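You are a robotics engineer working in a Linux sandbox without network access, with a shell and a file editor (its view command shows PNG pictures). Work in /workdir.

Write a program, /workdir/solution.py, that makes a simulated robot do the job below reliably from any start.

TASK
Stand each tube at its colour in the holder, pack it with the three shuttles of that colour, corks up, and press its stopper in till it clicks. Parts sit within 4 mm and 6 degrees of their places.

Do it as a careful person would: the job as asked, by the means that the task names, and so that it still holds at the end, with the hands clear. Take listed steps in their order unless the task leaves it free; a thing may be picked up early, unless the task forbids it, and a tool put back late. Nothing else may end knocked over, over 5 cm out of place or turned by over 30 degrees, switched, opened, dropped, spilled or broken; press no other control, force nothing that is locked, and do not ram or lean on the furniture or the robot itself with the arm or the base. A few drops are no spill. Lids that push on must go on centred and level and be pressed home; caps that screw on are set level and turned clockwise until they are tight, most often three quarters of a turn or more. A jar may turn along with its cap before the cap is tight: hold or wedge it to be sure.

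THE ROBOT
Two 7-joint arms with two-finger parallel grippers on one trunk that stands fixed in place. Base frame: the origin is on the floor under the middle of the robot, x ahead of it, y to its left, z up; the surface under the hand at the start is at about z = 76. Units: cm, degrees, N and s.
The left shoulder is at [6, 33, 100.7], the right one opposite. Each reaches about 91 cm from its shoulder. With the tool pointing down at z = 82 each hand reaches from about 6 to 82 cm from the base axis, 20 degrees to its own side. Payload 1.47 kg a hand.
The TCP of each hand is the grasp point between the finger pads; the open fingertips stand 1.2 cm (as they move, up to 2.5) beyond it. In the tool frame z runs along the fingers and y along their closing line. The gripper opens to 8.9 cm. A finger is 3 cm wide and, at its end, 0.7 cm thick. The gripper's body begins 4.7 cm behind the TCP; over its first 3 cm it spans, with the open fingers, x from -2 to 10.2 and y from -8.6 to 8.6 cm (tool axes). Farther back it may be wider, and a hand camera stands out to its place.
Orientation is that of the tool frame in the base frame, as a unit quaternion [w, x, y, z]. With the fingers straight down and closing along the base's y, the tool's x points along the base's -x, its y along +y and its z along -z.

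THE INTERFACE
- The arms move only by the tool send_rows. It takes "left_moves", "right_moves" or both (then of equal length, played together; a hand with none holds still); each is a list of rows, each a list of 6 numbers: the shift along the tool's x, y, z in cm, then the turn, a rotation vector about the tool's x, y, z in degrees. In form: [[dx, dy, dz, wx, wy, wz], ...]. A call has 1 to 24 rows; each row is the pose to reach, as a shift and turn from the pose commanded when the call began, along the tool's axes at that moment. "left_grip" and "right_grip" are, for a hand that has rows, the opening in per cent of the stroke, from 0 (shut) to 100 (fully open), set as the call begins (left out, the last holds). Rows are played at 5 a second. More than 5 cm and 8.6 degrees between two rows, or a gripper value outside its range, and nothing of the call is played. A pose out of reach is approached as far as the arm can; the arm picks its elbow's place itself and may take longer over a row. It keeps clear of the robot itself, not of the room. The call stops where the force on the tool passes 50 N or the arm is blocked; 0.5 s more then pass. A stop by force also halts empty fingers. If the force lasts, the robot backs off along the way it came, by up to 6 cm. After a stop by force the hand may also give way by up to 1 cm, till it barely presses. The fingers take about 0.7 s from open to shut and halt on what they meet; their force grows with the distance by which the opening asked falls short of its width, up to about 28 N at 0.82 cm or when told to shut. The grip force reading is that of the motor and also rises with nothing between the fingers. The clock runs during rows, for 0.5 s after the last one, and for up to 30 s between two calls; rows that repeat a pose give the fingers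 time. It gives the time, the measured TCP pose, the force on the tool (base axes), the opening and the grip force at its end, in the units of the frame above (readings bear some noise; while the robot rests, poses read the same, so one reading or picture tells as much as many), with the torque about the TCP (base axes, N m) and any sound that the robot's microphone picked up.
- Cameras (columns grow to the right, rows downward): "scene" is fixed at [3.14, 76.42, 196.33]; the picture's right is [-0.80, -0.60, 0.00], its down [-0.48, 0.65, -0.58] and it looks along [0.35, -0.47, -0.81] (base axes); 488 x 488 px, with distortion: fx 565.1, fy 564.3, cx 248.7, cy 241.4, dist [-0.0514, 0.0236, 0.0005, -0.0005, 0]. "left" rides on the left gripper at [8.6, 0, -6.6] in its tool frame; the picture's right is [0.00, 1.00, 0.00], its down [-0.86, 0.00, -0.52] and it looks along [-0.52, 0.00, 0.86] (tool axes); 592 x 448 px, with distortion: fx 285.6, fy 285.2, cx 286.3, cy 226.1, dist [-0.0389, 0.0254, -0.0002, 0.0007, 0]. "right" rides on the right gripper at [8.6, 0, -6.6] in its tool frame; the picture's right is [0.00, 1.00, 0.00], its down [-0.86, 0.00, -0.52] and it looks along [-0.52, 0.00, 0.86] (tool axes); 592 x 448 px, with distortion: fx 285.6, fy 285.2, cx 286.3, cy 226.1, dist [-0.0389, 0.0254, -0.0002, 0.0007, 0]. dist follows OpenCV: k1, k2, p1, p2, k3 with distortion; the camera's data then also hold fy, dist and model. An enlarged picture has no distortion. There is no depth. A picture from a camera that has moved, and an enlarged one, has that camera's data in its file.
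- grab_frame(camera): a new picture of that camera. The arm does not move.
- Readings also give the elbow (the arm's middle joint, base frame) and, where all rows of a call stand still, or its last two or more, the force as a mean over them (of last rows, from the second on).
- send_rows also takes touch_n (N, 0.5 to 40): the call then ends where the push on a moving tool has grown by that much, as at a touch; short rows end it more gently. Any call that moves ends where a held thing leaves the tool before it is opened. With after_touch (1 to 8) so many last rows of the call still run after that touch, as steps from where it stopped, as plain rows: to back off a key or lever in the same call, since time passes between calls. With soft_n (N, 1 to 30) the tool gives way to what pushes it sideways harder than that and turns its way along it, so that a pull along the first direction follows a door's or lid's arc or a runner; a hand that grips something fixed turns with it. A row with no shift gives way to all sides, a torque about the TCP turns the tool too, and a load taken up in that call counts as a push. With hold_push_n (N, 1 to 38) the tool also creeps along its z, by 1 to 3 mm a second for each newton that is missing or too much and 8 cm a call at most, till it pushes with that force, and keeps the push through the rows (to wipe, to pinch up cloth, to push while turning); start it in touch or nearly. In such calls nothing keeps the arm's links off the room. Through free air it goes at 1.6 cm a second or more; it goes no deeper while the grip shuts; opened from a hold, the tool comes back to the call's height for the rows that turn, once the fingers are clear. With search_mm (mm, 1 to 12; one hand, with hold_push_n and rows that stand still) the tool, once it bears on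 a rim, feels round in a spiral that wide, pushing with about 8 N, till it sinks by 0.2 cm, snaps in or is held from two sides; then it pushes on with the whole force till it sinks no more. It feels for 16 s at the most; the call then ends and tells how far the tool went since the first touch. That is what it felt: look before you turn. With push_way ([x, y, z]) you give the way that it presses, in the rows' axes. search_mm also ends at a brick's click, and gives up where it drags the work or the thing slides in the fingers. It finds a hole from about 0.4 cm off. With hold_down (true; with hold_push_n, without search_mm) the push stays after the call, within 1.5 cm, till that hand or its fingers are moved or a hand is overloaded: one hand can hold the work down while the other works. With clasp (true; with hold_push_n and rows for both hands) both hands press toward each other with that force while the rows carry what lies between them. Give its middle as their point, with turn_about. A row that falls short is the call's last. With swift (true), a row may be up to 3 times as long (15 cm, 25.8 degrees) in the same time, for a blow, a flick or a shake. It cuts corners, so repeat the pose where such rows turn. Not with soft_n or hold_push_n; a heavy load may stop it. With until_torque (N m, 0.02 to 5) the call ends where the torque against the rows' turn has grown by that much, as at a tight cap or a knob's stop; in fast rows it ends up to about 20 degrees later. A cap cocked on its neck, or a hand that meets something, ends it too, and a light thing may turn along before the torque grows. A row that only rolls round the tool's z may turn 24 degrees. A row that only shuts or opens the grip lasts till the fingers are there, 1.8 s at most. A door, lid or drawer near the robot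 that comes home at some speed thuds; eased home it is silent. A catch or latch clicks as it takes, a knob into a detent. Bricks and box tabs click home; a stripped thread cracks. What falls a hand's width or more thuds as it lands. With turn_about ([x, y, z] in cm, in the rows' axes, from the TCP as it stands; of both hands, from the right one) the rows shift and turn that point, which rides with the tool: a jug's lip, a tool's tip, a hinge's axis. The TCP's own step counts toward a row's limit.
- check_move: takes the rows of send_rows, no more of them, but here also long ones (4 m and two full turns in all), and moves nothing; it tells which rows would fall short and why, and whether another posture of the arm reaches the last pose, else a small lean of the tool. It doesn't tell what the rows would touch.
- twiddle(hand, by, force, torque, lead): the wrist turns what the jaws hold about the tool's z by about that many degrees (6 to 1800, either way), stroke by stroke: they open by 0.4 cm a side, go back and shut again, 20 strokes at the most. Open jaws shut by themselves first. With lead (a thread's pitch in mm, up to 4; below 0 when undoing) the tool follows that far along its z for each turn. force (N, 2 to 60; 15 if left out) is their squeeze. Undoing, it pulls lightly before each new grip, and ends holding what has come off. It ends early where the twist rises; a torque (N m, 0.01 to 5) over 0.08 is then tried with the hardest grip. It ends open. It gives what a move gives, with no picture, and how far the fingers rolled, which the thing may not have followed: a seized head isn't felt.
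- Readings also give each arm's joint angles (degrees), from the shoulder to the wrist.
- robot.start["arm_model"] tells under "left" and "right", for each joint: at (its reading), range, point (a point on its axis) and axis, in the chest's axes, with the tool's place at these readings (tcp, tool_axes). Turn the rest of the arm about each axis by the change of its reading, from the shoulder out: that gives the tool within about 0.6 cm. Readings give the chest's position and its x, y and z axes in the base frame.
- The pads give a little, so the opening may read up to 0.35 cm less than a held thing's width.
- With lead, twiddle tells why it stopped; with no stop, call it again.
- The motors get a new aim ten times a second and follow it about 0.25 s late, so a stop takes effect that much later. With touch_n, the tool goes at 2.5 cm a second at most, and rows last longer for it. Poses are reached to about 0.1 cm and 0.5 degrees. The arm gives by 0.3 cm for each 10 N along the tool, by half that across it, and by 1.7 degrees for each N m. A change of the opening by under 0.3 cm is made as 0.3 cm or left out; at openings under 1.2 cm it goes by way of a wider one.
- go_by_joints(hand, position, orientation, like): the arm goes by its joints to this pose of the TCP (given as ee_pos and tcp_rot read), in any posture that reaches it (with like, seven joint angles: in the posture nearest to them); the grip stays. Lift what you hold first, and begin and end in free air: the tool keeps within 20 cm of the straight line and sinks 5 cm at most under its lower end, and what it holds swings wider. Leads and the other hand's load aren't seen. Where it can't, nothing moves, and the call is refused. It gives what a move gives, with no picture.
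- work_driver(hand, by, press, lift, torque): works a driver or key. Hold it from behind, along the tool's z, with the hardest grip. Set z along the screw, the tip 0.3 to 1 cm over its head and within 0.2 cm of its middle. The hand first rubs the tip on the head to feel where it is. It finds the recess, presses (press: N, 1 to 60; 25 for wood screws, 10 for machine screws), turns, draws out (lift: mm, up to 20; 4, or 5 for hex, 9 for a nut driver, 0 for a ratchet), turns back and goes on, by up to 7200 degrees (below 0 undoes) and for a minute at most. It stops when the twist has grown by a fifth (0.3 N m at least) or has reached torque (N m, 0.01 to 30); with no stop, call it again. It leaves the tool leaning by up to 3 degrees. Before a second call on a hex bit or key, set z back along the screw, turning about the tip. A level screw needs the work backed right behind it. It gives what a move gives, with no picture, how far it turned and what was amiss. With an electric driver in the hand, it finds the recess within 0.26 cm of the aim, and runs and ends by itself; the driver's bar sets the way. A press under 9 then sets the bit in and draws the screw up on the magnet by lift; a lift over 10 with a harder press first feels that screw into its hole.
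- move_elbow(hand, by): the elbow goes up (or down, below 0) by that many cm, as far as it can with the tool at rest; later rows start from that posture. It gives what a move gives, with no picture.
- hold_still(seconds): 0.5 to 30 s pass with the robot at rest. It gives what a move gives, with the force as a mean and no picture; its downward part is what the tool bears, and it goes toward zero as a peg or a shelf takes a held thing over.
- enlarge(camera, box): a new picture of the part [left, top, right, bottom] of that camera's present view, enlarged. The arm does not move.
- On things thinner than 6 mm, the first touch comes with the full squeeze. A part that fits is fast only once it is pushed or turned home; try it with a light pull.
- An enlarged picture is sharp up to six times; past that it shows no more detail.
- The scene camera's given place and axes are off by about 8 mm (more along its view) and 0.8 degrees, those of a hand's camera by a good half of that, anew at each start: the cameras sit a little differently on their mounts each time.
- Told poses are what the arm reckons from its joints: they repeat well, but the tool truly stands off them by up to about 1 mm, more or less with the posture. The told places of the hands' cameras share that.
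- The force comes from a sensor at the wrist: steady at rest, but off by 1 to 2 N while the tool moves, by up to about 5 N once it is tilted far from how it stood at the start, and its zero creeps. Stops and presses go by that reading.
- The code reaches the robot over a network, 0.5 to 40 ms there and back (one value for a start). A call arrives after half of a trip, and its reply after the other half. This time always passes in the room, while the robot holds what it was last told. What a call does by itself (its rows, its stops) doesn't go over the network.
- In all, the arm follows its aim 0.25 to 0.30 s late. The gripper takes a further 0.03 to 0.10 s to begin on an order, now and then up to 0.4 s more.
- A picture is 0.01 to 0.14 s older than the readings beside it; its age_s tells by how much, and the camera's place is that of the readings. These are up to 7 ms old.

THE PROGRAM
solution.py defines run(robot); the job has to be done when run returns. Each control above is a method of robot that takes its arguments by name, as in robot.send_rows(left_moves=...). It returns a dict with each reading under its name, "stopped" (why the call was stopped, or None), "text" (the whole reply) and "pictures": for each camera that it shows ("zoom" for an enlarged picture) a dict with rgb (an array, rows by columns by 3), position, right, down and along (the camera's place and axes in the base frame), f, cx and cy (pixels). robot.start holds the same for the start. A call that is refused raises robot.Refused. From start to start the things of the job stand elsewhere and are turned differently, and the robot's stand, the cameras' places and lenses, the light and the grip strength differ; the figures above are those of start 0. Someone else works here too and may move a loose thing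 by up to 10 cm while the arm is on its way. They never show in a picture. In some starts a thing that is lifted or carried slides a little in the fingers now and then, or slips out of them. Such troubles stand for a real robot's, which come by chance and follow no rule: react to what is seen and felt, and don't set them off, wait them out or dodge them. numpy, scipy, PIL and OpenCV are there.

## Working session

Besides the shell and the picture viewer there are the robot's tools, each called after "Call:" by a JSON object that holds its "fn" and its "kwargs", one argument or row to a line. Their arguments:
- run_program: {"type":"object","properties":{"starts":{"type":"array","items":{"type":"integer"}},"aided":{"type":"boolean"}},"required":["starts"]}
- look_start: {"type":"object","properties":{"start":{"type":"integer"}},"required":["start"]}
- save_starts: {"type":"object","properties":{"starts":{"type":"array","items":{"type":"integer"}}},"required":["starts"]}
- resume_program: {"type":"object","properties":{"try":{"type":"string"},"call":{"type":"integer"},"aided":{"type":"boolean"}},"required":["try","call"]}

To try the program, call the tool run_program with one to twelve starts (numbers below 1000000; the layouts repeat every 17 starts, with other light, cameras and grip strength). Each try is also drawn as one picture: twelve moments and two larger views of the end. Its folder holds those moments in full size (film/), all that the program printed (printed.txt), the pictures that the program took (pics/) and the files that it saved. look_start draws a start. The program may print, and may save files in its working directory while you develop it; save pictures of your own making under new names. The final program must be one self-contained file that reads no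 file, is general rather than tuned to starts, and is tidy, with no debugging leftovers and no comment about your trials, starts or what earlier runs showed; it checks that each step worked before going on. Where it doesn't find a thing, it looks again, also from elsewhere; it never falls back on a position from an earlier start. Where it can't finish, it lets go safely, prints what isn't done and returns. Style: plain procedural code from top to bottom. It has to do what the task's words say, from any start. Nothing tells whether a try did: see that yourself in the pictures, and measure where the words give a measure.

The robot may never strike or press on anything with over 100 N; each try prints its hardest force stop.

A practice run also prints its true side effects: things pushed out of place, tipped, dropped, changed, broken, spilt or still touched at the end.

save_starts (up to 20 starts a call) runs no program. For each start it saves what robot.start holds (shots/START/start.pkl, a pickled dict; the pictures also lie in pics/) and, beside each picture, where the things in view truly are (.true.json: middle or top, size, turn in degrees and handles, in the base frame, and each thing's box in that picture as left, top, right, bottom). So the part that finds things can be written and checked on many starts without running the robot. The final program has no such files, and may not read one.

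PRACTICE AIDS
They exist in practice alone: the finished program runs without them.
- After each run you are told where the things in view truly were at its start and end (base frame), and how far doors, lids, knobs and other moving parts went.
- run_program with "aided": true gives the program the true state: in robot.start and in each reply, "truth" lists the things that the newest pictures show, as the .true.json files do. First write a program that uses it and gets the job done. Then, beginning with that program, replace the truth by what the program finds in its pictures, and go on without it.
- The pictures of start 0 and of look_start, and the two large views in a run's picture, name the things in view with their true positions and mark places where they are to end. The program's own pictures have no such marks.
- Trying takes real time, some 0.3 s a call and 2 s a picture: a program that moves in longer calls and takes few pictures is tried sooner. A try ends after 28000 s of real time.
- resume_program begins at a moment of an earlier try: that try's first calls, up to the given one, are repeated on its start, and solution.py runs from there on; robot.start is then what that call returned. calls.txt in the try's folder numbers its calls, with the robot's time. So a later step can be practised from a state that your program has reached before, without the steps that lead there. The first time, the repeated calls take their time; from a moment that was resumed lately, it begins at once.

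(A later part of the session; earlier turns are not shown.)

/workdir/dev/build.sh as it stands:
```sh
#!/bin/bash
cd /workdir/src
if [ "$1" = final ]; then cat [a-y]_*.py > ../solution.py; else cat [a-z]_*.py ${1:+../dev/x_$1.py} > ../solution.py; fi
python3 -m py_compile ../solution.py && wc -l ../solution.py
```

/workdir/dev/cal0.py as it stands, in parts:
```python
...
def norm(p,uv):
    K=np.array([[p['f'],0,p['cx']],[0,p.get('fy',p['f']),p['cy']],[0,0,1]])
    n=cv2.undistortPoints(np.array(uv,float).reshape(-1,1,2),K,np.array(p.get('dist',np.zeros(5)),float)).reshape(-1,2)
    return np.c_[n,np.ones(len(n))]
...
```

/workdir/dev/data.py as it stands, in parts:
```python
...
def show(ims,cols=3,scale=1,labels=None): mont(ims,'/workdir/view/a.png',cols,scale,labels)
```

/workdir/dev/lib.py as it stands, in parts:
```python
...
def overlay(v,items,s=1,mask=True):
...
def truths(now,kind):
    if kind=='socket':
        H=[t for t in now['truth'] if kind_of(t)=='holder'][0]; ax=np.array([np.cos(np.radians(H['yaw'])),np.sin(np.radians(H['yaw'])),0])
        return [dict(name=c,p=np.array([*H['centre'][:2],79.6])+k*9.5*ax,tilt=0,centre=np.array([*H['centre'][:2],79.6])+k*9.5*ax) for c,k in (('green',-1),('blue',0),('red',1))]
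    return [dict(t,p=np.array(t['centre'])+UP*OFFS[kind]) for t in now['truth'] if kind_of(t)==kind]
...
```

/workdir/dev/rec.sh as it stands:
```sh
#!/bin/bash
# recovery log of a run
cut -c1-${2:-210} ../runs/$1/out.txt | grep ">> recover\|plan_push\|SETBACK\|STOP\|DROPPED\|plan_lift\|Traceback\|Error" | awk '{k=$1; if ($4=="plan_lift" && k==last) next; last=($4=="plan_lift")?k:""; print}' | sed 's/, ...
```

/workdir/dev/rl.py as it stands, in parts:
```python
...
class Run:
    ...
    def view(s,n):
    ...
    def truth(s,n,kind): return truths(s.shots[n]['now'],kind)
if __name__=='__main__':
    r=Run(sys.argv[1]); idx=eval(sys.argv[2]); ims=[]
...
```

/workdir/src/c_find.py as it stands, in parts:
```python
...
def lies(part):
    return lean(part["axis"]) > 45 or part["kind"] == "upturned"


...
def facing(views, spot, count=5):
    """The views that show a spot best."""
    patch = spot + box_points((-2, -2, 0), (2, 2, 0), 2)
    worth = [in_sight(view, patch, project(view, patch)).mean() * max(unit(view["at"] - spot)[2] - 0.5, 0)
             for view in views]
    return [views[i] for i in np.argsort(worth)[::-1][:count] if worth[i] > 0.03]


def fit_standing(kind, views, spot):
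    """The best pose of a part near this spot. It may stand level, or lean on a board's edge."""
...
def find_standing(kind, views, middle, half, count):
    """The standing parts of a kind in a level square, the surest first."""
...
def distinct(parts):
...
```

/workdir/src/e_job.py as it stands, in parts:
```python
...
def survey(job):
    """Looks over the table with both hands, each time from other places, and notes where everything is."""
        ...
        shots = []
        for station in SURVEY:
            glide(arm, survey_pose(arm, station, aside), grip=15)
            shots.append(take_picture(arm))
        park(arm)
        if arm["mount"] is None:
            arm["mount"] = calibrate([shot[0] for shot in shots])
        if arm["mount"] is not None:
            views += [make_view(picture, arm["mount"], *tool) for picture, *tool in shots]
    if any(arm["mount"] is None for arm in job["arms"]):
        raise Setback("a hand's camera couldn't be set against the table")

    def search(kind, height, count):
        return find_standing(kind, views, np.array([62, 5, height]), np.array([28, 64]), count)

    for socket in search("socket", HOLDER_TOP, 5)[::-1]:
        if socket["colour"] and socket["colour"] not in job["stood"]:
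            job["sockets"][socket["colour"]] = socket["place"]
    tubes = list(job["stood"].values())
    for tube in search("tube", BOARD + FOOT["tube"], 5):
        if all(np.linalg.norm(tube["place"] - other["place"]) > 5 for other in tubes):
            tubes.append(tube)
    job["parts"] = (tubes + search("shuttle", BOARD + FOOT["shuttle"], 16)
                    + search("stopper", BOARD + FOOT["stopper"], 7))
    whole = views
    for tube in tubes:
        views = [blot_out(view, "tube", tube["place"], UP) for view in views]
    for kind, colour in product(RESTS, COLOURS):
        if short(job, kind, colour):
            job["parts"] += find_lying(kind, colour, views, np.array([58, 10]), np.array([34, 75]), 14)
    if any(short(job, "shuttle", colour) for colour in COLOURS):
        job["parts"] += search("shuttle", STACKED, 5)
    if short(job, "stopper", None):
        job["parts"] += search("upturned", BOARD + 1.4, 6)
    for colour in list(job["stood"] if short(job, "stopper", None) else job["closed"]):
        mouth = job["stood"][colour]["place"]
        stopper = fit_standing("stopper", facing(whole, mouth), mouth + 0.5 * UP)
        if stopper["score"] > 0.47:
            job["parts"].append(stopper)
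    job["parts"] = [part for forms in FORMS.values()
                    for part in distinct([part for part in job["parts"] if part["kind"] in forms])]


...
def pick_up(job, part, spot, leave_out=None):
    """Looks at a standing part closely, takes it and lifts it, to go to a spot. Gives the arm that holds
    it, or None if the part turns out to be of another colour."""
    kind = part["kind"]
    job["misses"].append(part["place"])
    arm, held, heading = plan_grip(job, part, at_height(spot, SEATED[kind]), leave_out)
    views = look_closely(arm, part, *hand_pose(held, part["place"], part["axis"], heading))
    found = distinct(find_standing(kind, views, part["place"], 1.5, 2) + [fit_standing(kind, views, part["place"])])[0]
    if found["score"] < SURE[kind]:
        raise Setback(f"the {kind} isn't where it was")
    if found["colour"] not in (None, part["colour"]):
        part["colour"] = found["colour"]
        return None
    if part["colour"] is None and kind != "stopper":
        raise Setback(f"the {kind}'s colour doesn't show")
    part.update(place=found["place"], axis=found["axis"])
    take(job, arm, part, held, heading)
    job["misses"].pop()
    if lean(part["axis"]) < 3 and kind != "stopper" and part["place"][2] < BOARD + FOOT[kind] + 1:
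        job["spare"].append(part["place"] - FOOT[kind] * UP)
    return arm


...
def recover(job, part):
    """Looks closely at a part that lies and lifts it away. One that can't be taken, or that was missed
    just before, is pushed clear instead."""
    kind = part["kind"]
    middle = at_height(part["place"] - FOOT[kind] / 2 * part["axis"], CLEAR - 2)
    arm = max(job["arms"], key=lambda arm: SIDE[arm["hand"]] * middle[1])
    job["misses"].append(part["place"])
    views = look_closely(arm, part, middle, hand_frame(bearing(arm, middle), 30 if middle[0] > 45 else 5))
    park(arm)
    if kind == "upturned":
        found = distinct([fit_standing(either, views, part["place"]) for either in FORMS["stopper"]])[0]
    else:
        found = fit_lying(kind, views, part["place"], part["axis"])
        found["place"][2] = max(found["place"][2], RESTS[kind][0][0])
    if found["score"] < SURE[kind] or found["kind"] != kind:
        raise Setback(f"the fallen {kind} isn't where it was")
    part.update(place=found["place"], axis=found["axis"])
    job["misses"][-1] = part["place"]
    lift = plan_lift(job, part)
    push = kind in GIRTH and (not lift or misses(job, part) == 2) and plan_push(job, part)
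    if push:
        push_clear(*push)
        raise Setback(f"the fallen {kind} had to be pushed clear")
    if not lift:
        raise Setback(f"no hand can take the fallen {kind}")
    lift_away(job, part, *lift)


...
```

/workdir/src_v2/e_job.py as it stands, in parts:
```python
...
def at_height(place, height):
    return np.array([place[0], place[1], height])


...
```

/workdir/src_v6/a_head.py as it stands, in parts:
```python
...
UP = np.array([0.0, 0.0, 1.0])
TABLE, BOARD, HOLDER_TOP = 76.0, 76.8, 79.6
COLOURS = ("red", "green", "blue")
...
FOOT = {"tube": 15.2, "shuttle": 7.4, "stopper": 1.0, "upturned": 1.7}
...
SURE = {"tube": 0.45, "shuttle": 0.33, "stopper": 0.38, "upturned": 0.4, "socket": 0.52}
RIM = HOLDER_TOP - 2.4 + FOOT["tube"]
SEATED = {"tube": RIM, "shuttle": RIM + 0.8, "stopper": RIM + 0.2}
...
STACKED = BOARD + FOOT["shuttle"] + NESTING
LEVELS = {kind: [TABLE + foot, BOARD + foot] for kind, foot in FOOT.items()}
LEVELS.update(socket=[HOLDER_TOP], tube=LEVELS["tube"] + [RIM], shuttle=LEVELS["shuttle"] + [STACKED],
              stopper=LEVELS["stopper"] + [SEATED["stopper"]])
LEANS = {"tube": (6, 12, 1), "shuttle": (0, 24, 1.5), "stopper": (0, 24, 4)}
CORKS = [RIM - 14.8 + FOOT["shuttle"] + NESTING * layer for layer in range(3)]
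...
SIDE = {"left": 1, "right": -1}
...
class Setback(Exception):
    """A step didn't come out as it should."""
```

Call:
{"fn": "run_program", "kwargs": {
  "starts": [200,201,202,203,204,205,206,207],
  "aided": true
}}

```text
start 200: the program ran to its end; ended at 1894 s after 1212 calls; force stops 0; side effects: none; picture: runs/033_start200/film.png
truly, at the start (base frame, cm): tube holder middle [58.4, 12.9, 77.8], turned -153.0 degrees; short green tube middle [64.7, 38.5, 84.4], turned -86.0 degrees; green-band shuttle middle [55.7, -7.7, 81.1], turned 91.0 degrees; green-band shuttle middle [63.9, -23.1, 81.1], turned 91.0 degrees; green-band shuttle middle [71.5, -15.1, 81.1], turned 91.0 degrees; short blue tube middle [63.6, 57.4, 84.4], turned -86.0 degrees; blue-band shuttle middle [53.4, -16.1, 81.1], turned 12.0 degrees; blue-band shuttle middle [63.5, -7.5, 81.1], turned 91.0 degrees; blue-band shuttle middle [73.2, -23.8, 81.1], turned -171.0 degrees; short red tube middle [64.2, 48.0, 84.4], turned -86.0 degrees; red-band shuttle middle [55.1, -27.0, 81.1], turned -164.0 degrees; red-band shuttle middle [63.7, -15.3, 81.1], turned 91.0 degrees; red-band shuttle middle [71.3, -7.3, 81.1], turned 91.0 degrees; white tube stopper middle [54.9, 56.9, 78.0], turned 94.0 degrees; white tube stopper middle [50.7, 47.0, 77.9], turned -60.0 degrees; white tube stopper middle [55.0, 35.3, 78.0], turned -81.0 degrees
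truly, at the end (base frame, cm): tube holder middle [58.4, 12.9, 77.8], turned -153.0 degrees; short green tube middle [66.9, 17.2, 84.8], turned -107.0 degrees; green-band shuttle middle [66.9, 17.3, 81.9], turned 126.0 degrees; green-band shuttle middle [66.9, 17.3, 84.4], turned 142.0 degrees; green-band shuttle middle [54.2, 2.1, 80.0], turned 172.0 degrees; short blue tube middle [54.2, 35.0, 86.9], turned -153.0 degrees; blue-band shuttle middle [53.4, -16.1, 81.1], turned 12.0 degrees; blue-band shuttle middle [63.5, -7.5, 81.1], turned 91.0 degrees; blue-band shuttle middle [73.2, -23.8, 81.1], turned -171.0 degrees; short red tube middle [49.9, 8.5, 84.8], turned -153.0 degrees; white tube stopper middle [54.9, 56.9, 78.0], turned 94.0 degrees; white tube stopper middle [49.9, 8.5, 92.9], turned -105.0 degrees; white tube stopper middle [55.0, 35.3, 78.0], turned -81.0 degrees; tube board middle [59.9, 47.7, 76.4], turned -86.0 degrees
not done: the green tube stands in the holder, holds 2 of 3 shuttles and isn't closed
not done: the blue tube isn't in the holder, holds 0 of 3 shuttles and isn't closed
['the fallen shuttle had to be', 'the fallen shuttle had to be', 'the fallen shuttle had to be', 'the fallen shuttle had to be']

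start 201: the program ran to its end; ended at 2165 s after 1382 calls; force stops 0; side effects: none; picture: runs/033_start201/film.png
truly, at the start (base frame, cm): tube holder middle [56.5, 9.8, 77.8], turned 122.0 degrees; short green tube middle [59.3, 32.6, 84.4], turned -88.0 degrees; green-band shuttle middle [51.2, -12.2, 81.1], turned 93.0 degrees; green-band shuttle middle [59.9, -32.7, 80.9], turned 8.0 degrees; green-band shuttle middle [67.1, -19.3, 81.1], turned 93.0 degrees; short blue tube middle [57.4, 54.9, 84.4], turned 49.0 degrees; blue-band shuttle middle [51.5, -20.0, 81.1], turned 93.0 degrees; blue-band shuttle middle [59.0, -11.8, 81.1], turned 93.0 degrees; blue-band shuttle middle [71.4, -28.9, 80.9], turned -43.0 degrees; short red tube middle [58.9, 42.1, 84.4], turned -88.0 degrees; red-band shuttle middle [51.9, -27.8, 81.1], turned 93.0 degrees; red-band shuttle middle [59.3, -19.6, 81.1], turned 93.0 degrees; red-band shuttle middle [66.7, -11.5, 81.1], turned 93.0 degrees; white tube stopper middle [46.2, 52.8, 78.0], turned 40.0 degrees; white tube stopper middle [50.2, 41.8, 78.0], turned 92.0 degrees; white tube stopper middle [47.8, 30.9, 78.0], turned 10.0 degrees
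truly, at the end (base frame, cm): tube holder middle [56.5, 9.8, 77.8], turned 122.0 degrees; short green tube middle [61.5, 1.8, 84.8], turned -140.0 degrees; short blue tube middle [56.6, 9.8, 84.8], turned 1.0 degrees; blue-band shuttle middle [56.6, 9.8, 84.4], turned 178.0 degrees; blue-band shuttle middle [56.5, 9.7, 86.9], turned 154.0 degrees; short red tube middle [51.4, 17.9, 84.8], turned -141.0 degrees; white tube stopper middle [51.4, 17.9, 92.9], turned -30.0 degrees; white tube stopper middle [54.4, 10.0, 93.6], turned 15.0 degrees; white tube stopper middle [61.5, 1.8, 92.9], turned -50.0 degrees; tube board middle [54.6, 42.0, 76.4], turned -88.0 degrees; shuttle board middle [59.3, -19.6, 76.4], turned -87.0 degrees
not done: the blue tube stands in the holder, holds 3 of 3 shuttles and isn't closed
["the shuttle isn't where it w", "the shuttle isn't between th", "the shuttle isn't where it w"]

start 202: the program ran to its end; ended at 1584 s after 1094 calls; force stops 0; side effects: none; picture: runs/033_start202/film.png
truly, at the start (base frame, cm): tube holder middle [65.5, 1.1, 77.8], turned 35.0 degrees; short green tube middle [68.8, 23.7, 84.4], turned -94.0 degrees; green-band shuttle middle [55.9, -17.9, 80.8], turned -151.0 degrees; green-band shuttle middle [68.8, -37.3, 81.1], turned 91.0 degrees; green-band shuttle middle [76.4, -29.4, 81.1], turned 91.0 degrees; short blue tube middle [70.1, 42.7, 84.4], turned -94.0 degrees; blue-band shuttle middle [59.9, -27.5, 81.1], turned -83.0 degrees; blue-band shuttle middle [68.5, -21.7, 81.1], turned 91.0 degrees; blue-band shuttle middle [80.1, -41.9, 80.8], turned 30.0 degrees; short red tube middle [66.6, 32.8, 84.4], turned 168.0 degrees; red-band shuttle middle [61.0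, -37.4, 81.1], turned 91.0 degrees; red-band shuttle middle [68.6, -29.5, 81.1], turned 91.0 degrees; red-band shuttle middle [76.3, -21.6, 81.1], turned 91.0 degrees; white tube stopper middle [61.4, 43.3, 78.0], turned 86.0 degrees; white tube stopper middle [57.5, 33.0, 78.0], turned 91.0 degrees; white tube stopper middle [60.1, 24.3, 78.0], turned 86.0 degrees
truly, at the end (base frame, cm): tube holder middle [65.5, 1.1, 77.8], turned 35.0 degrees; short green tube middle [57.8, -4.4, 84.8], turned -120.0 degrees; green-band shuttle middle [57.8, -4.3, 81.9], turned -133.0 degrees; green-band shuttle middle [57.8, -4.4, 86.9], turned 148.0 degrees; green-band shuttle middle [57.7, -4.4, 84.4], turned 116.0 degrees; short blue tube middle [65.4, 1.1, 84.8], turned -115.0 degrees; blue-band shuttle middle [65.3, 1.2, 84.4], turned 135.0 degrees; blue-band shuttle middle [65.3, 1.1, 86.9], turned -142.0 degrees; short red tube middle [73.3, 6.7, 84.8], turned 171.0 degrees; red-band shuttle middle [73.3, 6.7, 86.9], turned -19.0 degrees; white tube stopper middle [65.4, 1.1, 92.9], turned 35.0 degrees; white tube stopper middle [57.8, -4.4, 92.9], turned -23.0 degrees; white tube stopper middle [73.3, 6.7, 92.9], turned 52.0 degrees; tube board middle [65.1, 33.5, 76.4], turned -94.0 degrees; shuttle board middle [68.6, -29.5, 76.4], turned -89.0 degrees
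['the fallen shuttle had to be']

start 203: the program ran to its end; ended at 1430 s after 988 calls; force stops 0; side effects: none; picture: runs/033_start203/film.png
truly, at the start (base frame, cm): tube holder middle [62.3, 2.6, 77.8], turned 171.0 degrees; short green tube middle [68.7, 20.9, 84.4], turned -88.0 degrees; green-band shuttle middle [60.2, -21.7, 81.1], turned 90.0 degrees; green-band shuttle middle [67.5, -39.7, 81.1], turned -160.0 degrees; green-band shuttle middle [75.8, -29.5, 81.1], turned 90.0 degrees; short blue tube middle [69.0, 43.0, 84.4], turned 109.0 degrees; blue-band shuttle middle [60.2, -29.5, 81.1], turned 90.0 degrees; blue-band shuttle middle [68.0, -21.7, 81.1], turned 90.0 degrees; blue-band shuttle middle [75.8, -37.3, 81.1], turned 90.0 degrees; short red tube middle [68.4, 30.4, 84.4], turned -88.0 degrees; red-band shuttle middle [56.5, -42.4, 80.8], turned 50.0 degrees; red-band shuttle middle [68.0, -29.5, 81.1], turned 90.0 degrees; red-band shuttle middle [80.0, -19.9, 80.9], turned 76.0 degrees; white tube stopper middle [59.4, 39.6, 78.0], turned 92.0 degrees; white tube stopper middle [59.7, 30.1, 78.0], turned 92.0 degrees; white tube stopper middle [57.7, 20.3, 78.0], turned -2.0 degrees
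truly, at the end (base frame, cm): tube holder middle [62.3, 2.6, 77.8], turned 171.0 degrees; short green tube middle [71.7, 0.9, 84.8], turned -101.0 degrees; short blue tube middle [62.2, 2.6, 84.8], turned 71.0 degrees; blue-band shuttle middle [62.2, 2.6, 86.9], turned 165.0 degrees; short red tube middle [52.9, 4.2, 84.8], turned -153.0 degrees; white tube stopper middle [71.7, 0.9, 92.9], turned 22.0 degrees; white tube stopper middle [62.2, 2.6, 92.9], turned -29.0 degrees; white tube stopper middle [52.9, 4.2, 92.9], turned -55.0 degrees; tube board middle [64.1, 30.2, 76.4], turned -88.0 degrees; shuttle board middle [68.0, -29.5, 76.4], turned -90.0 degrees
[]

start 204: the program ran to its end; ended at 1669 s after 1072 calls; force stops 0; side effects: none; picture: runs/033_start204/film.png
truly, at the start (base frame, cm): tube holder middle [54.4, 13.9, 77.8], turned 166.0 degrees; short green tube middle [58.8, 31.8, 84.4], turned -88.0 degrees; green-band shuttle middle [51.8, -11.7, 81.1], turned 86.0 degrees; green-band shuttle middle [58.6, -27.8, 81.1], turned 86.0 degrees; green-band shuttle middle [66.9, -20.5, 81.1], turned 86.0 degrees; short blue tube middle [58.1, 54.5, 84.4], turned 178.0 degrees; blue-band shuttle middle [51.3, -19.5, 81.1], turned 86.0 degrees; blue-band shuttle middle [59.6, -12.2, 81.1], turned 86.0 degrees; blue-band shuttle middle [66.6, -30.1, 81.1], turned 99.0 degrees; short red tube middle [58.5, 41.3, 84.4], turned -88.0 degrees; red-band shuttle middle [46.0, -30.1, 80.8], turned 112.0 degrees; red-band shuttle middle [59.1, -20.0, 81.1], turned 86.0 degrees; red-band shuttle middle [67.4, -12.7, 81.1], turned 86.0 degrees; white tube stopper middle [46.1, 55.5, 77.9], turned 176.0 degrees; white tube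 stopper middle [49.8, 41.0, 78.0], turned 92.0 degrees; white tube stopper middle [47.0, 28.3, 78.0], turned -107.0 degrees
truly, at the end (base frame, cm): tube holder middle [54.4, 13.9, 77.8], turned 166.0 degrees; short green tube middle [63.6, 11.6, 84.8], turned -107.0 degrees; short blue tube middle [54.3, 14.0, 84.8], turned 134.0 degrees; short red tube middle [25.1, 47.0, 79.4], turned -9.0 degrees; red-band shuttle middle [46.0, -30.1, 80.8], turned 112.0 degrees; red-band shuttle middle [59.1, -20.0, 81.1], turned 86.0 degrees; red-band shuttle middle [67.4, -12.7, 81.1], turned 86.0 degrees; white tube stopper middle [61.0, 26.6, 77.2], turned -140.0 degrees; white tube stopper middle [54.3, 14.0, 92.9], turned 24.0 degrees; white tube stopper middle [63.6, 11.6, 92.9], turned -156.0 degrees; tube board middle [54.2, 41.2, 76.4], turned -88.0 degrees; shuttle board middle [59.1, -20.0, 76.4], turned -94.0 degrees
not done: the red tube isn't in the holder, holds 0 of 3 shuttles and isn't closed
[]

start 205: the program ran to its end; ended at 1608 s after 1102 calls; force stops 0; side effects: none; picture: runs/033_start205/film.png
truly, at the start (base frame, cm): tube holder middle [59.1, 1.7, 77.8], turned 168.0 degrees; short green tube middle [63.8, 28.4, 84.4], turned -88.0 degrees; green-band shuttle middle [55.2, -14.3, 81.1], turned 6.0 degrees; green-band shuttle middle [64.6, -32.4, 81.1], turned 93.0 degrees; green-band shuttle middle [72.0, -24.2, 81.1], turned 93.0 degrees; short blue tube middle [63.1, 47.4, 84.4], turned -88.0 degrees; blue-band shuttle middle [56.5, -28.1, 81.1], turned 4.0 degrees; blue-band shuttle middle [63.6, -13.1, 81.1], turned 3.0 degrees; blue-band shuttle middle [73.3, -37.5, 80.9], turned 63.0 degrees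; short red tube middle [63.4, 37.9, 84.4], turned -88.0 degrees; red-band shuttle middle [53.1, -36.5, 80.8], turned 88.0 degrees; red-band shuttle middle [64.2, -24.6, 81.1], turned 93.0 degrees; red-band shuttle middle [74.4, -13.5, 80.9], turned 100.0 degrees; white tube stopper middle [50.8, 50.7, 78.0], turned -162.0 degrees; white tube stopper middle [54.8, 37.6, 78.0], turned 92.0 degrees; white tube stopper middle [53.7, 25.4, 78.0], turned -57.0 degrees
truly, at the end (base frame, cm): tube holder middle [59.1, 1.7, 77.8], turned 168.0 degrees; short green tube middle [68.5, -0.2, 84.8], turned -125.0 degrees; short blue tube middle [59.1, 1.7, 84.8], turned -155.0 degrees; blue-band shuttle middle [59.1, 1.7, 86.9], turned -19.0 degrees; blue-band shuttle middle [59.1, 1.6, 84.4], turned 111.0 degrees; short red tube middle [49.8, 3.7, 84.8], turned -151.0 degrees; white tube stopper middle [49.8, 3.7, 92.9], turned 105.0 degrees; white tube stopper middle [68.5, -0.2, 92.9], turned 21.0 degrees; white tube stopper middle [59.1, 1.7, 92.9], turned -76.0 degrees; tube board middle [59.1, 37.7, 76.4], turned -88.0 degrees; shuttle board middle [64.2, -24.6, 76.4], turned -87.0 degrees
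['stopped in row 5 (left hand)', "the shuttle isn't where it w"]

start 206: the program ran to its end; ended at 1430 s after 984 calls; force stops 0; side effects: none; picture: runs/033_start206/film.png
truly, at the start (base frame, cm): tube holder middle [65.9, -0.8, 77.8], turned 85.0 degrees; short green tube middle [68.1, 22.2, 84.4], turned -90.0 degrees; green-band shuttle middle [60.2, -21.7, 81.1], turned 90.0 degrees; green-band shuttle middle [68.0, -37.3, 81.1], turned 90.0 degrees; green-band shuttle middle [75.8, -29.5, 81.1], turned 90.0 degrees; short blue tube middle [68.3, 41.2, 84.4], turned -90.0 degrees; blue-band shuttle middle [60.2, -29.5, 81.1], turned 90.0 degrees; blue-band shuttle middle [68.0, -21.7, 81.1], turned 90.0 degrees; blue-band shuttle middle [79.8, -39.5, 80.9], turned -157.0 degrees; short red tube middle [68.2, 31.7, 84.4], turned -90.0 degrees; red-band shuttle middle [60.2, -37.3, 81.1], turned 90.0 degrees; red-band shuttle middle [68.0, -29.5, 81.1], turned 90.0 degrees; red-band shuttle middle [75.8, -21.7, 81.1], turned 90.0 degrees; white tube stopper middle [58.6, 45.9, 77.9], turned -17.0 degrees; white tube stopper middle [59.5, 31.7, 78.0], turned 90.0 degrees; white tube stopper middle [55.6, 20.7, 78.0], turned -64.0 degrees
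truly, at the end (base frame, cm): tube holder middle [65.9, -0.8, 77.8], turned 85.0 degrees; short green tube middle [65.1, -10.3, 84.8], turned 97.0 degrees; short blue tube middle [65.9, -0.8, 84.8], turned -129.0 degrees; short red tube middle [66.7, 8.6, 84.8], turned -147.0 degrees; red-band shuttle middle [66.6, 8.5, 86.9], turned 128.0 degrees; white tube stopper middle [65.1, -10.3, 92.9], turned -104.0 degrees; white tube stopper middle [65.9, -0.8, 92.9], turned 25.0 degrees; white tube stopper middle [66.7, 8.6, 92.9], turned -122.0 degrees; tube board middle [63.9, 31.7, 76.4], turned -90.0 degrees; shuttle board middle [68.0, -29.5, 76.4], turned -90.0 degrees
[]

start 207: the program ran to its end; ended at 1981 s after 1260 calls; force stops 0; side effects: none; picture: runs/033_start207/film.png
truly, at the start (base frame, cm): tube holder middle [65.2, 3.8, 77.8], turned 175.0 degrees; short green tube middle [69.2, 21.3, 84.4], turned -90.0 degrees; green-band shuttle middle [60.1, -23.3, 81.1], turned 92.0 degrees; green-band shuttle middle [68.5, -38.6, 81.1], turned 92.0 degrees; green-band shuttle middle [76.0, -30.5, 81.1], turned 92.0 degrees; short blue tube middle [69.0, 40.3, 84.4], turned -90.0 degrees; blue-band shuttle middle [60.4, -31.1, 81.1], turned 92.0 degrees; blue-band shuttle middle [67.9, -23.0, 81.1], turned 92.0 degrees; blue-band shuttle middle [76.3, -38.3, 81.1], turned 92.0 degrees; short red tube middle [69.1, 30.8, 84.4], turned -90.0 degrees; red-band shuttle middle [55.6, -40.6, 80.9], turned 61.0 degrees; red-band shuttle middle [68.2, -30.8, 81.1], turned 92.0 degrees; red-band shuttle middle [75.7, -22.7, 81.1], turned 92.0 degrees; white tube stopper middle [56.1, 41.9, 78.0], turned -4.0 degrees; white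 tube stopper middle [60.4, 30.7, 78.0], turned 90.0 degrees; white tube stopper middle [58.8, 21.2, 78.0], turned 16.0 degrees
truly, at the end (base frame, cm): tube holder middle [65.2, 3.8, 77.8], turned 175.0 degrees; short green tube middle [74.6, 2.9, 84.8], turned -79.0 degrees; green-band shuttle middle [74.6, 2.9, 86.9], turned 138.0 degrees; short blue tube middle [62.6, 25.9, 85.5], turned -144.0 degrees; blue-band shuttle middle [60.4, -31.1, 81.1], turned 92.0 degrees; blue-band shuttle middle [67.9, -23.0, 81.1], turned 92.0 degrees; blue-band shuttle middle [76.3, -38.3, 81.1], turned 92.0 degrees; short red tube middle [55.7, 4.7, 84.8], turned -153.0 degrees; white tube stopper middle [55.7, 4.7, 92.9], turned -94.0 degrees; white tube stopper middle [60.4, 30.7, 78.0], turned 91.0 degrees; white tube stopper middle [58.8, 21.2, 78.0], turned 15.0 degrees; tube board middle [64.8, 30.7, 76.4], turned -90.0 degrees; shuttle board middle [68.2, -30.8, 76.4], turned -88.0 degrees
not done: the green tube stands in the holder, holds 3 of 3 shuttles and isn't closed
not done: the blue tube isn't in the holder, holds 0 of 3 shuttles and isn't closed
['no hand can take the tube to', "the tube isn't where it was", "the tube isn't where it was", "the tube isn't where it was", "the tube isn't where it was", "the tube isn't where it was"]
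```

```bash
cd /workdir/dev; ./build.sh final; python3 - <<'E'
import cv2,numpy as np
ims=[]
for s in (200,201,204,207):
    im=cv2.imread(f'/workdir/runs/033_start{s}/film/'+sorted(__import__('os').listdir(f'/workdir/runs/033_start{s}/film'))[-1])
    im=cv2.resize(im,(976,976),interpolation=cv2.INTER_CUBIC)[200:800,0:640]; im=np.uint8(255*(im/255.)**0.7); cv2.putText(im,str(s),(5,25),0,0.9,(0,255,255),2); ims.append(cv2.resize(im,None,fx=0.8,fy=0.8,interpolation=cv2.INTER_AREA))
cv2.imwrite('/workdir/view/a.png',np.vstack([np.hstack(ims[:2]),np.hstack(ims[2:])]))
E
for s in 200 207; do ./rec.sh 033_start$s 130 | head -22; echo; done; grep -h DROPPED ../runs/033_start20[14]/out.txt
```

```text
1398 ../solution.py
[61 t104 p15] DROPPED tube [ 54.2  35.3 110.4]
[61 t104 p15] SETBACK fake slip tube
[352 t508 p82] DROPPED shuttle [ 64.8   5.  105.3]
[352 t508 p82] SETBACK fake slip shuttle
[397 t557 p92] >> recover <shuttle green [54.1   4.79 80.88] lean 73.7 s0.52>
[410 t603 p94] plan_lift -> []
[410 t603 p94] plan_push -> [right, [54.23  2.14 83.01], M, [ 0.08 -1.   -0.  ]]
[426 t633 p94] SETBACK the fallen shuttle had to be pushed clear
[466 t674 p104] >> recover <shuttle green [54.13  4.81 80.88] lean 74.1 s0.54>
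[479 t718 p106] plan_lift -> []
[479 t718 p106] plan_push -> [right, [54.24  2.13 82.99], M, [ 0.08 -1.   -0.  ]]
[495 t748 p106] SETBACK the fallen shuttle had to be pushed clear
[538 t789 p116] >> recover <shuttle green [54.18  4.8  80.88] lean 73.6 s0.54>
[551 t836 p118] plan_lift -> []
[551 t836 p118] plan_push -> [right, [54.27  2.18 82.91], M, [ 0.08 -1.   -0.  ]]
[568 t867 p118] SETBACK the fallen shuttle had to be pushed clear
[609 t908 p128] >> recover <shuttle green [54.17  4.81 80.88] lean 73.8 s0.52>
[623 t955 p130] plan_lift -> []
[623 t955 p130] plan_push -> [right, [54.26  2.16 82.99], M, [ 0.07 -1.   -0.  ]]
[638 t985 p130] SETBACK the fallen shuttle had to be pushed clear

[60 t104 p15] DROPPED tube [ 61.7  26.9 110.4]
[60 t104 p15] SETBACK fake slip tube
[101 t142 p25] SETBACK no hand can take the tube to its place
[214 t336 p51] SETBACK the tube isn't where it was
[261 t419 p63] SETBACK the tube isn't where it was
[309 t500 p75] SETBACK the tube isn't where it was
[363 t588 p87] SETBACK the tube isn't where it was
[413 t669 p99] SETBACK the tube isn't where it was
[466 t760 p112] DROPPED shuttle [ 54.2 -11.2 105.3]
[466 t760 p112] SETBACK fake slip shuttle
[632 t1004 p149] DROPPED shuttle [ 69.8  -6.1 105.3]
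[632 t1004 p149] SETBACK fake slip shuttle
[820 t1267 p190] >> recover <upturned None [58.89 21.24 77.75] lean 0.0 s0.58>
[833 t1281 p192] SETBACK the fallen upturned isn't where it was
[869 t1316 p202] >> recover <upturned None [58.89 21.2  77.74] lean 0.0 s0.57>
[882 t1359 p204] SETBACK the fallen upturned isn't where it was
[922 t1400 p214] >> recover <upturned None [58.78 21.11 77.76] lean 0.0 s0.60>
[935 t1446 p216] SETBACK the fallen upturned isn't where it was
[973 t1482 p226] >> recover <upturned None [60.35 30.81 77.72] lean 0.0 s0.41>
[983 t1523 p228] SETBACK the fallen upturned isn't where it was
[1023 t1560 p238] >> recover <upturned None [60.39 30.78 77.72] lean 0.0 s0.40>
[1031 t1598 p240] SETBACK the fallen upturned isn't where it was

[117 t170 p29] DROPPED tube [ 58.5  29.8 110.4]
[305 t434 p73] DROPPED shuttle [ 55.5 -12.  105.4]
[690 t1036 p147] DROPPED shuttle [ 54.7  -4.7 105.4]
[941 t1408 p199] DROPPED stopper [ 54.2  10.1 100.1]
[89 t140 p22] DROPPED tube [ 41.   33.4 110.4]
[171 t264 p42] DROPPED shuttle [ 52.1   4.5 105.4]
[300 t458 p71] DROPPED shuttle [ 60.5   2.4 105.4]
[587 t870 p120] DROPPED stopper [ 57.7  19.8 100.1]
```

View /workdir/view/a.png

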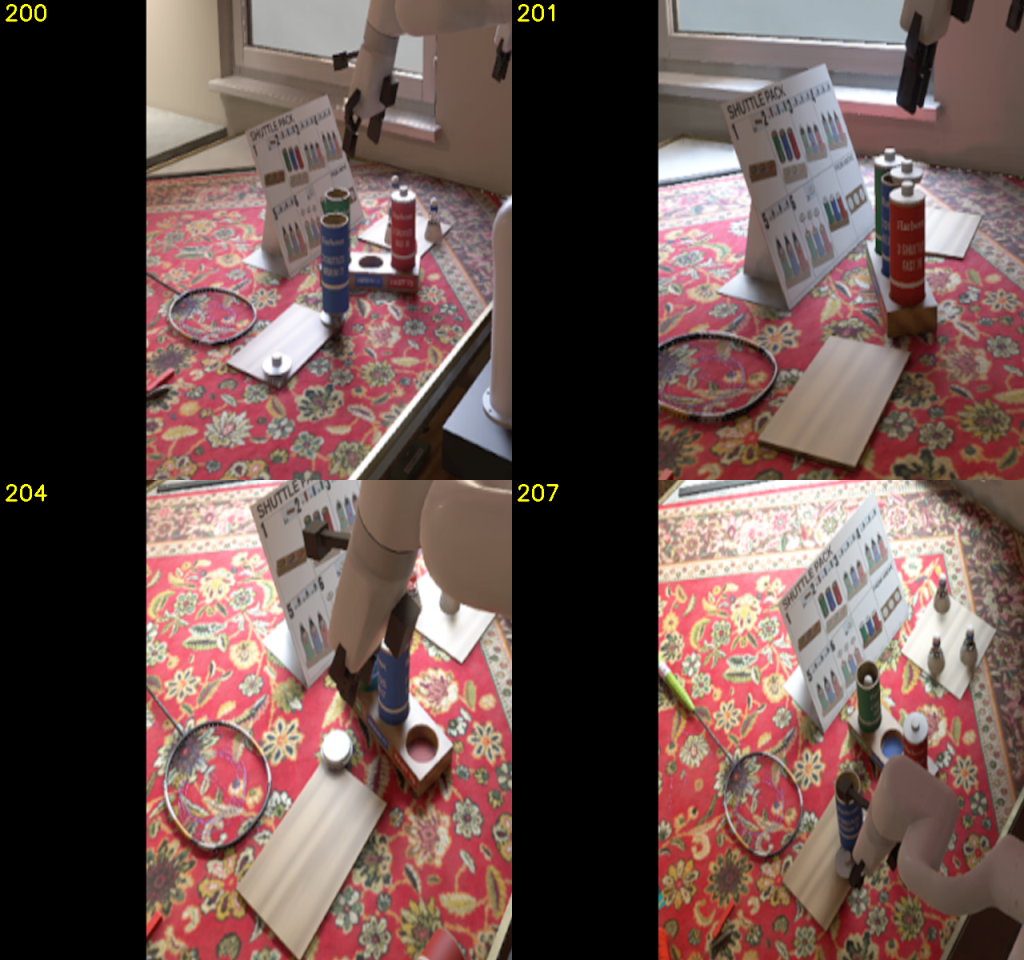

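```bash
cd /workdir; python3 - <<'E'
p='src/a_head.py'; s=open(p).read()
s=s.replace('''LEVELS.update(socket=[HOLDER_TOP], tube=LEVELS["tube"] + [RIM], shuttle=LEVELS["shuttle"] + [STACKED],
              stopper=LEVELS["stopper"] + [SEATED["stopper"]])
''','''PERCHED = [BOARD + FOOT["tube"] + stopper for stopper in (1.0, 1.7, 2.5)]
LEVELS.update(socket=[HOLDER_TOP], tube=LEVELS["tube"] + [RIM] + PERCHED, shuttle=LEVELS["shuttle"] + [STACKED],
              stopper=LEVELS["stopper"] + [SEATED["stopper"]])
''')
open(p,'w').write(s)
p='src/e_job.py'; s=open(p).read()
old=s[s.index('    tubes = list(job["stood"].values())'):s.index('    whole = views')]
s=s.replace(old,'''    tubes = search("tube", BOARD + FOOT["tube"], 5)
    if len(tubes) < 3:
        tubes = distinct(tubes + search("tube", PERCHED[-1], 5))
    stood = list(job["stood"].values())
    tubes = stood + [tube for tube in tubes if all(np.linalg.norm(tube["place"] - one["place"]) > 5 for one in stood)]
    job["parts"] = (tubes + search("shuttle", BOARD + FOOT["shuttle"], 16)
                    + search("stopper", BOARD + FOOT["stopper"], 7))
''')
s=s.replace('np.array([58, 10]), np.array([34, 75]), 14)','np.array([54, 10]), np.array([38, 75]), 14)')
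s=s.replace('''        mouth = job["stood"][colour]["place"]
        stopper = fit_standing("stopper", facing(whole, mouth), mouth + 0.5 * UP)
        if stopper["score"] > 0.47:
            job["parts"].append(stopper)
''','''        lodged = find_standing("stopper", whole, job["stood"][colour]["place"] + 0.6 * UP, 3.2, 2)
        job["parts"] += [stopper for stopper in lodged if stopper["score"] > 0.47]
''')
s=s.replace('part["place"][2] < BOARD + FOOT[kind] + 1:','part["place"][2] < BOARD + FOOT[kind] + 0.3:')
s=s.replace('''    if found["score"] < SURE[kind] or found["kind"] != kind:
        raise Setback(f"the fallen {kind} isn't where it was")
    part.update(place=found["place"], axis=found["axis"])
    job["misses"][-1] = part["place"]
''','''    if found["score"] < SURE[kind]:
        raise Setback(f"the fallen {kind} isn't where it was")
    part.update(kind=found["kind"], place=found["place"], axis=found["axis"])
    job["misses"][-1] = part["place"]
    if not lies(part):
        return
''')
open(p,'w').write(s)
E
cd dev; cat > t63.py <<'E'
# replays the k-th survey of a run through the present survey code
from rl import *
def replay(name,k,state={}):
    r=Run(name); ns=[n for n,l in r.shots.items() if 'survey' in l['stack']]; ns=ns[10*k:10*k+10] if k>=0 else ns[10*k:][:10]
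    V=iter([r.view(n) for n in ns]); G=globals()
    G.update(glide=lambda *a,**k:0,park=lambda *a:0,take_picture=lambda a:(next(V),),make_view_=G.get('make_view_',make_view))
    so={t['name']:t['p'] for t in truths(r.start,'socket')}
    job=dict(arms=[dict(hand=h,mount=0) for h in SIDE],surveys=0,sockets=dict(so),parts=[],misses=[],spare=[u['p']-FOOT[q]*UP for q in('tube','shuttle') for u in truths(r.start,q) if u['tilt']<3 and q=='tube'],
             stood={c:dict(kind='tube',colour=c,place=at_height(so[c],RIM),axis=UP,score=.7) for c in state.get('stood',[])},packed=dict(zip(COLOURS,state.get('packed',(0,0,0)))),closed=set(state.get('closed',[])))
    G['make_view']=lambda v,m:v; t=time.time(); survey(job); G['make_view']=make_view_
    print(name,k,'%.0fs'%(time.time()-t)); return r,job,ns
def P(job,kinds):
    for p in job['parts']:
        if p['kind'] in kinds: print('   ',p['kind'],p['colour'],p['place'],p['axis'],'%.2f'%p['score'])
if __name__=='__main__':
    for name,k,st,kinds in eval(sys.argv[1]):
        r,job,ns=replay(name,k,st); P(job,kinds)
        for t in r.shots[ns[0]]['now']['truth']+r.shots[ns[4]]['now']['truth']:
            if 'tube' in t['name'] and 'short' in t['name'] and t['centre'][2]<82: print(t)
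E
(timeout 550 python3 t63.py "[('033_start200',1,dict(stood=[]),('tube','stopper','upturned')),('033_start207',1,dict(stood=[]),('tube','stopper','upturned'))]" > /tmp/a.txt 2>&1 &  timeout 550 python3 t63.py "[('033_start204',1,dict(stood=['green']),('tube',)),('033_start201',-1,dict(stood=COLOURS,packed=(3,3,3),closed=['red','green']),('stopper','upturned'))]" > /tmp/b.txt 2>&1; wait); cat /tmp/a.txt /tmp/b.txt | cut -c1-330
```

```text
Traceback (most recent call last):
  File "/workdir/dev/t63.py", line 17, in <module>
    r,job,ns=replay(name,k,st); P(job,kinds)
             ~~~~~~^^^^^^^^^^^
  File "/workdir/dev/t63.py", line 10, in replay
    G['make_view']=lambda v,m:v; t=time.time(); survey(job); G['make_view']=make_view_
                                                ~~~~~~^^^^^
  File "e_job.py", line 12, in survey
    e=cv2.resize(np.float32(v['sees']>100),None,fx=s,fy=s,interpolation=cv2.INTER_NEAREST); im[cv2.Canny((e*255).astype(np.uint8),50,100)>0]=(0,255,255)
        ^^^^^^^^^^^^^^^^^^^^^^^^^^^^^^^^^^^^^^^^^^^^^^^^^^^^^
  File "d_motion.py", line 76, in glide
  File "d_motion.py", line 38, in path_through
KeyError: 'aim'
Traceback (most recent call last):
  File "/workdir/dev/t63.py", line 17, in <module>
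    r,job,ns=replay(name,k,st); P(job,kinds)
             ~~~~~~^^^^^^^^^^^
  File "/workdir/dev/t63.py", line 10, in replay
    G['make_view']=lambda v,m:v; t=time.time(); survey(job); G['make_view']=make_view_
                                                ~~~~~~^^^^^
  File "e_job.py", line 12, in survey
    e=cv2.resize(np.float32(v['sees']>100),None,fx=s,fy=s,interpolation=cv2.INTER_NEAREST); im[cv2.Canny((e*255).astype(np.uint8),50,100)>0]=(0,255,255)
        ^^^^^^^^^^^^^^^^^^^^^^^^^^^^^^^^^^^^^^^^^^^^^^^^^^^^^
  File "d_motion.py", line 76, in glide
  File "d_motion.py", line 38, in path_through
KeyError: 'aim'
```

```bash
cd /workdir/dev; sed -i "s/G=globals()/G=survey.__globals__/; s/,make_view_=G.get('make_view_',make_view))/)/; s/; G\['make_view'\]=make_view_//" t63.py; (timeout 550 python3 t63.py "[('033_start200',1,dict(stood=[]),('tube','stopper','upturned')),('033_start207',1,dict(stood=[]),('tube','stopper','upturned'))]" > /tmp/a.txt 2>&1 &  timeout 550 python3 t63.py "[('033_start204',1,dict(stood=['green']),('tube',)),('033_start201',-1,dict(stood=COLOURS,packed=(3,3,3),closed=['red','green']),('stopper','upturned'))]" > /tmp/b.txt 2>&1; wait); cat /tmp/a.txt /tmp/b.txt | cut -c1-330
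```

```text
033_start200 1 55s
    tube blue [54.25 34.95 94.54] [0. 0. 1.] 0.78
    tube green [64.78 38.4  92.03] [0. 0. 1.] 0.72
    tube red [64.21 47.84 92.04] [0. 0. 1.] 0.68
    stopper None [54.9  56.8  77.81] [0. 0. 1.] 0.63
    stopper None [50.77 46.91 77.61] [-0.08 -0.05  1.  ] 0.56
    upturned None [55.07 35.14 77.7 ] [0. 0. 1.] 0.55
033_start207 1 54s
    tube blue [63.79 25.65 92.94] [0. 0. 1.] 0.64
    tube red [69.09 30.85 92.02] [0. 0. 1.] 0.61
    tube green [69.18 21.34 92.01] [0. 0. 1.] 0.59
    stopper None [56.17 41.93 77.62] [-0.19 -0.02  0.98] 0.78
    upturned None [58.9  21.23 77.73] [0. 0. 1.] 0.52
    stopper None [60.44 30.76 77.79] [0. 0. 1.] 0.45
033_start204 1 129s
    tube green [63.62 11.6  92.4 ] [0. 0. 1.] 0.70
    tube green [58.91 31.67 92.02] [0. 0. 1.] 0.67
    tube blue [54.55 13.81 92.39] [0. 0. 1.] 0.60
{'name': 'short red tube', 'centre': [25.1, 47.0, 79.4], 'size': [7.0, 7.0, 15.2], 'yaw': -9.0, 'tilt': 90, 'foot_top_z': [75.3, 83.5]}
{'name': 'short red tube', 'centre': [25.1, 47.0, 79.4], 'size': [7.0, 7.0, 15.2], 'yaw': -9.0, 'tilt': 90, 'foot_top_z': [75.3, 83.5]}
033_start201 -1 76s
    stopper None [51.39 17.74 92.71] [ 0.04 -0.05  1.  ] 0.69
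    stopper None [54.42  9.67 93.39] [ 0.03 -0.03  1.  ] 0.60
    stopper None [61.47  1.54 92.6 ] [0. 0. 1.] 0.59
```

```bash
cd /workdir/dev; python3 - <<'E'
from rl import *
r=Run('033_start204'); ns=[n for n,l in r.shots.items() if 'survey' in l['stack']]
ims=[];lab=[]
for n in (ns[10],ns[14],ns[20],ns[24]):
    im=overlay(r.view(n),[]); ims.append(cv2.resize(im,None,fx=0.75,fy=0.75,interpolation=cv2.INTER_AREA)); lab.append(str(n))
show(ims,2,1,lab)
E
```

```text
(no output)
```

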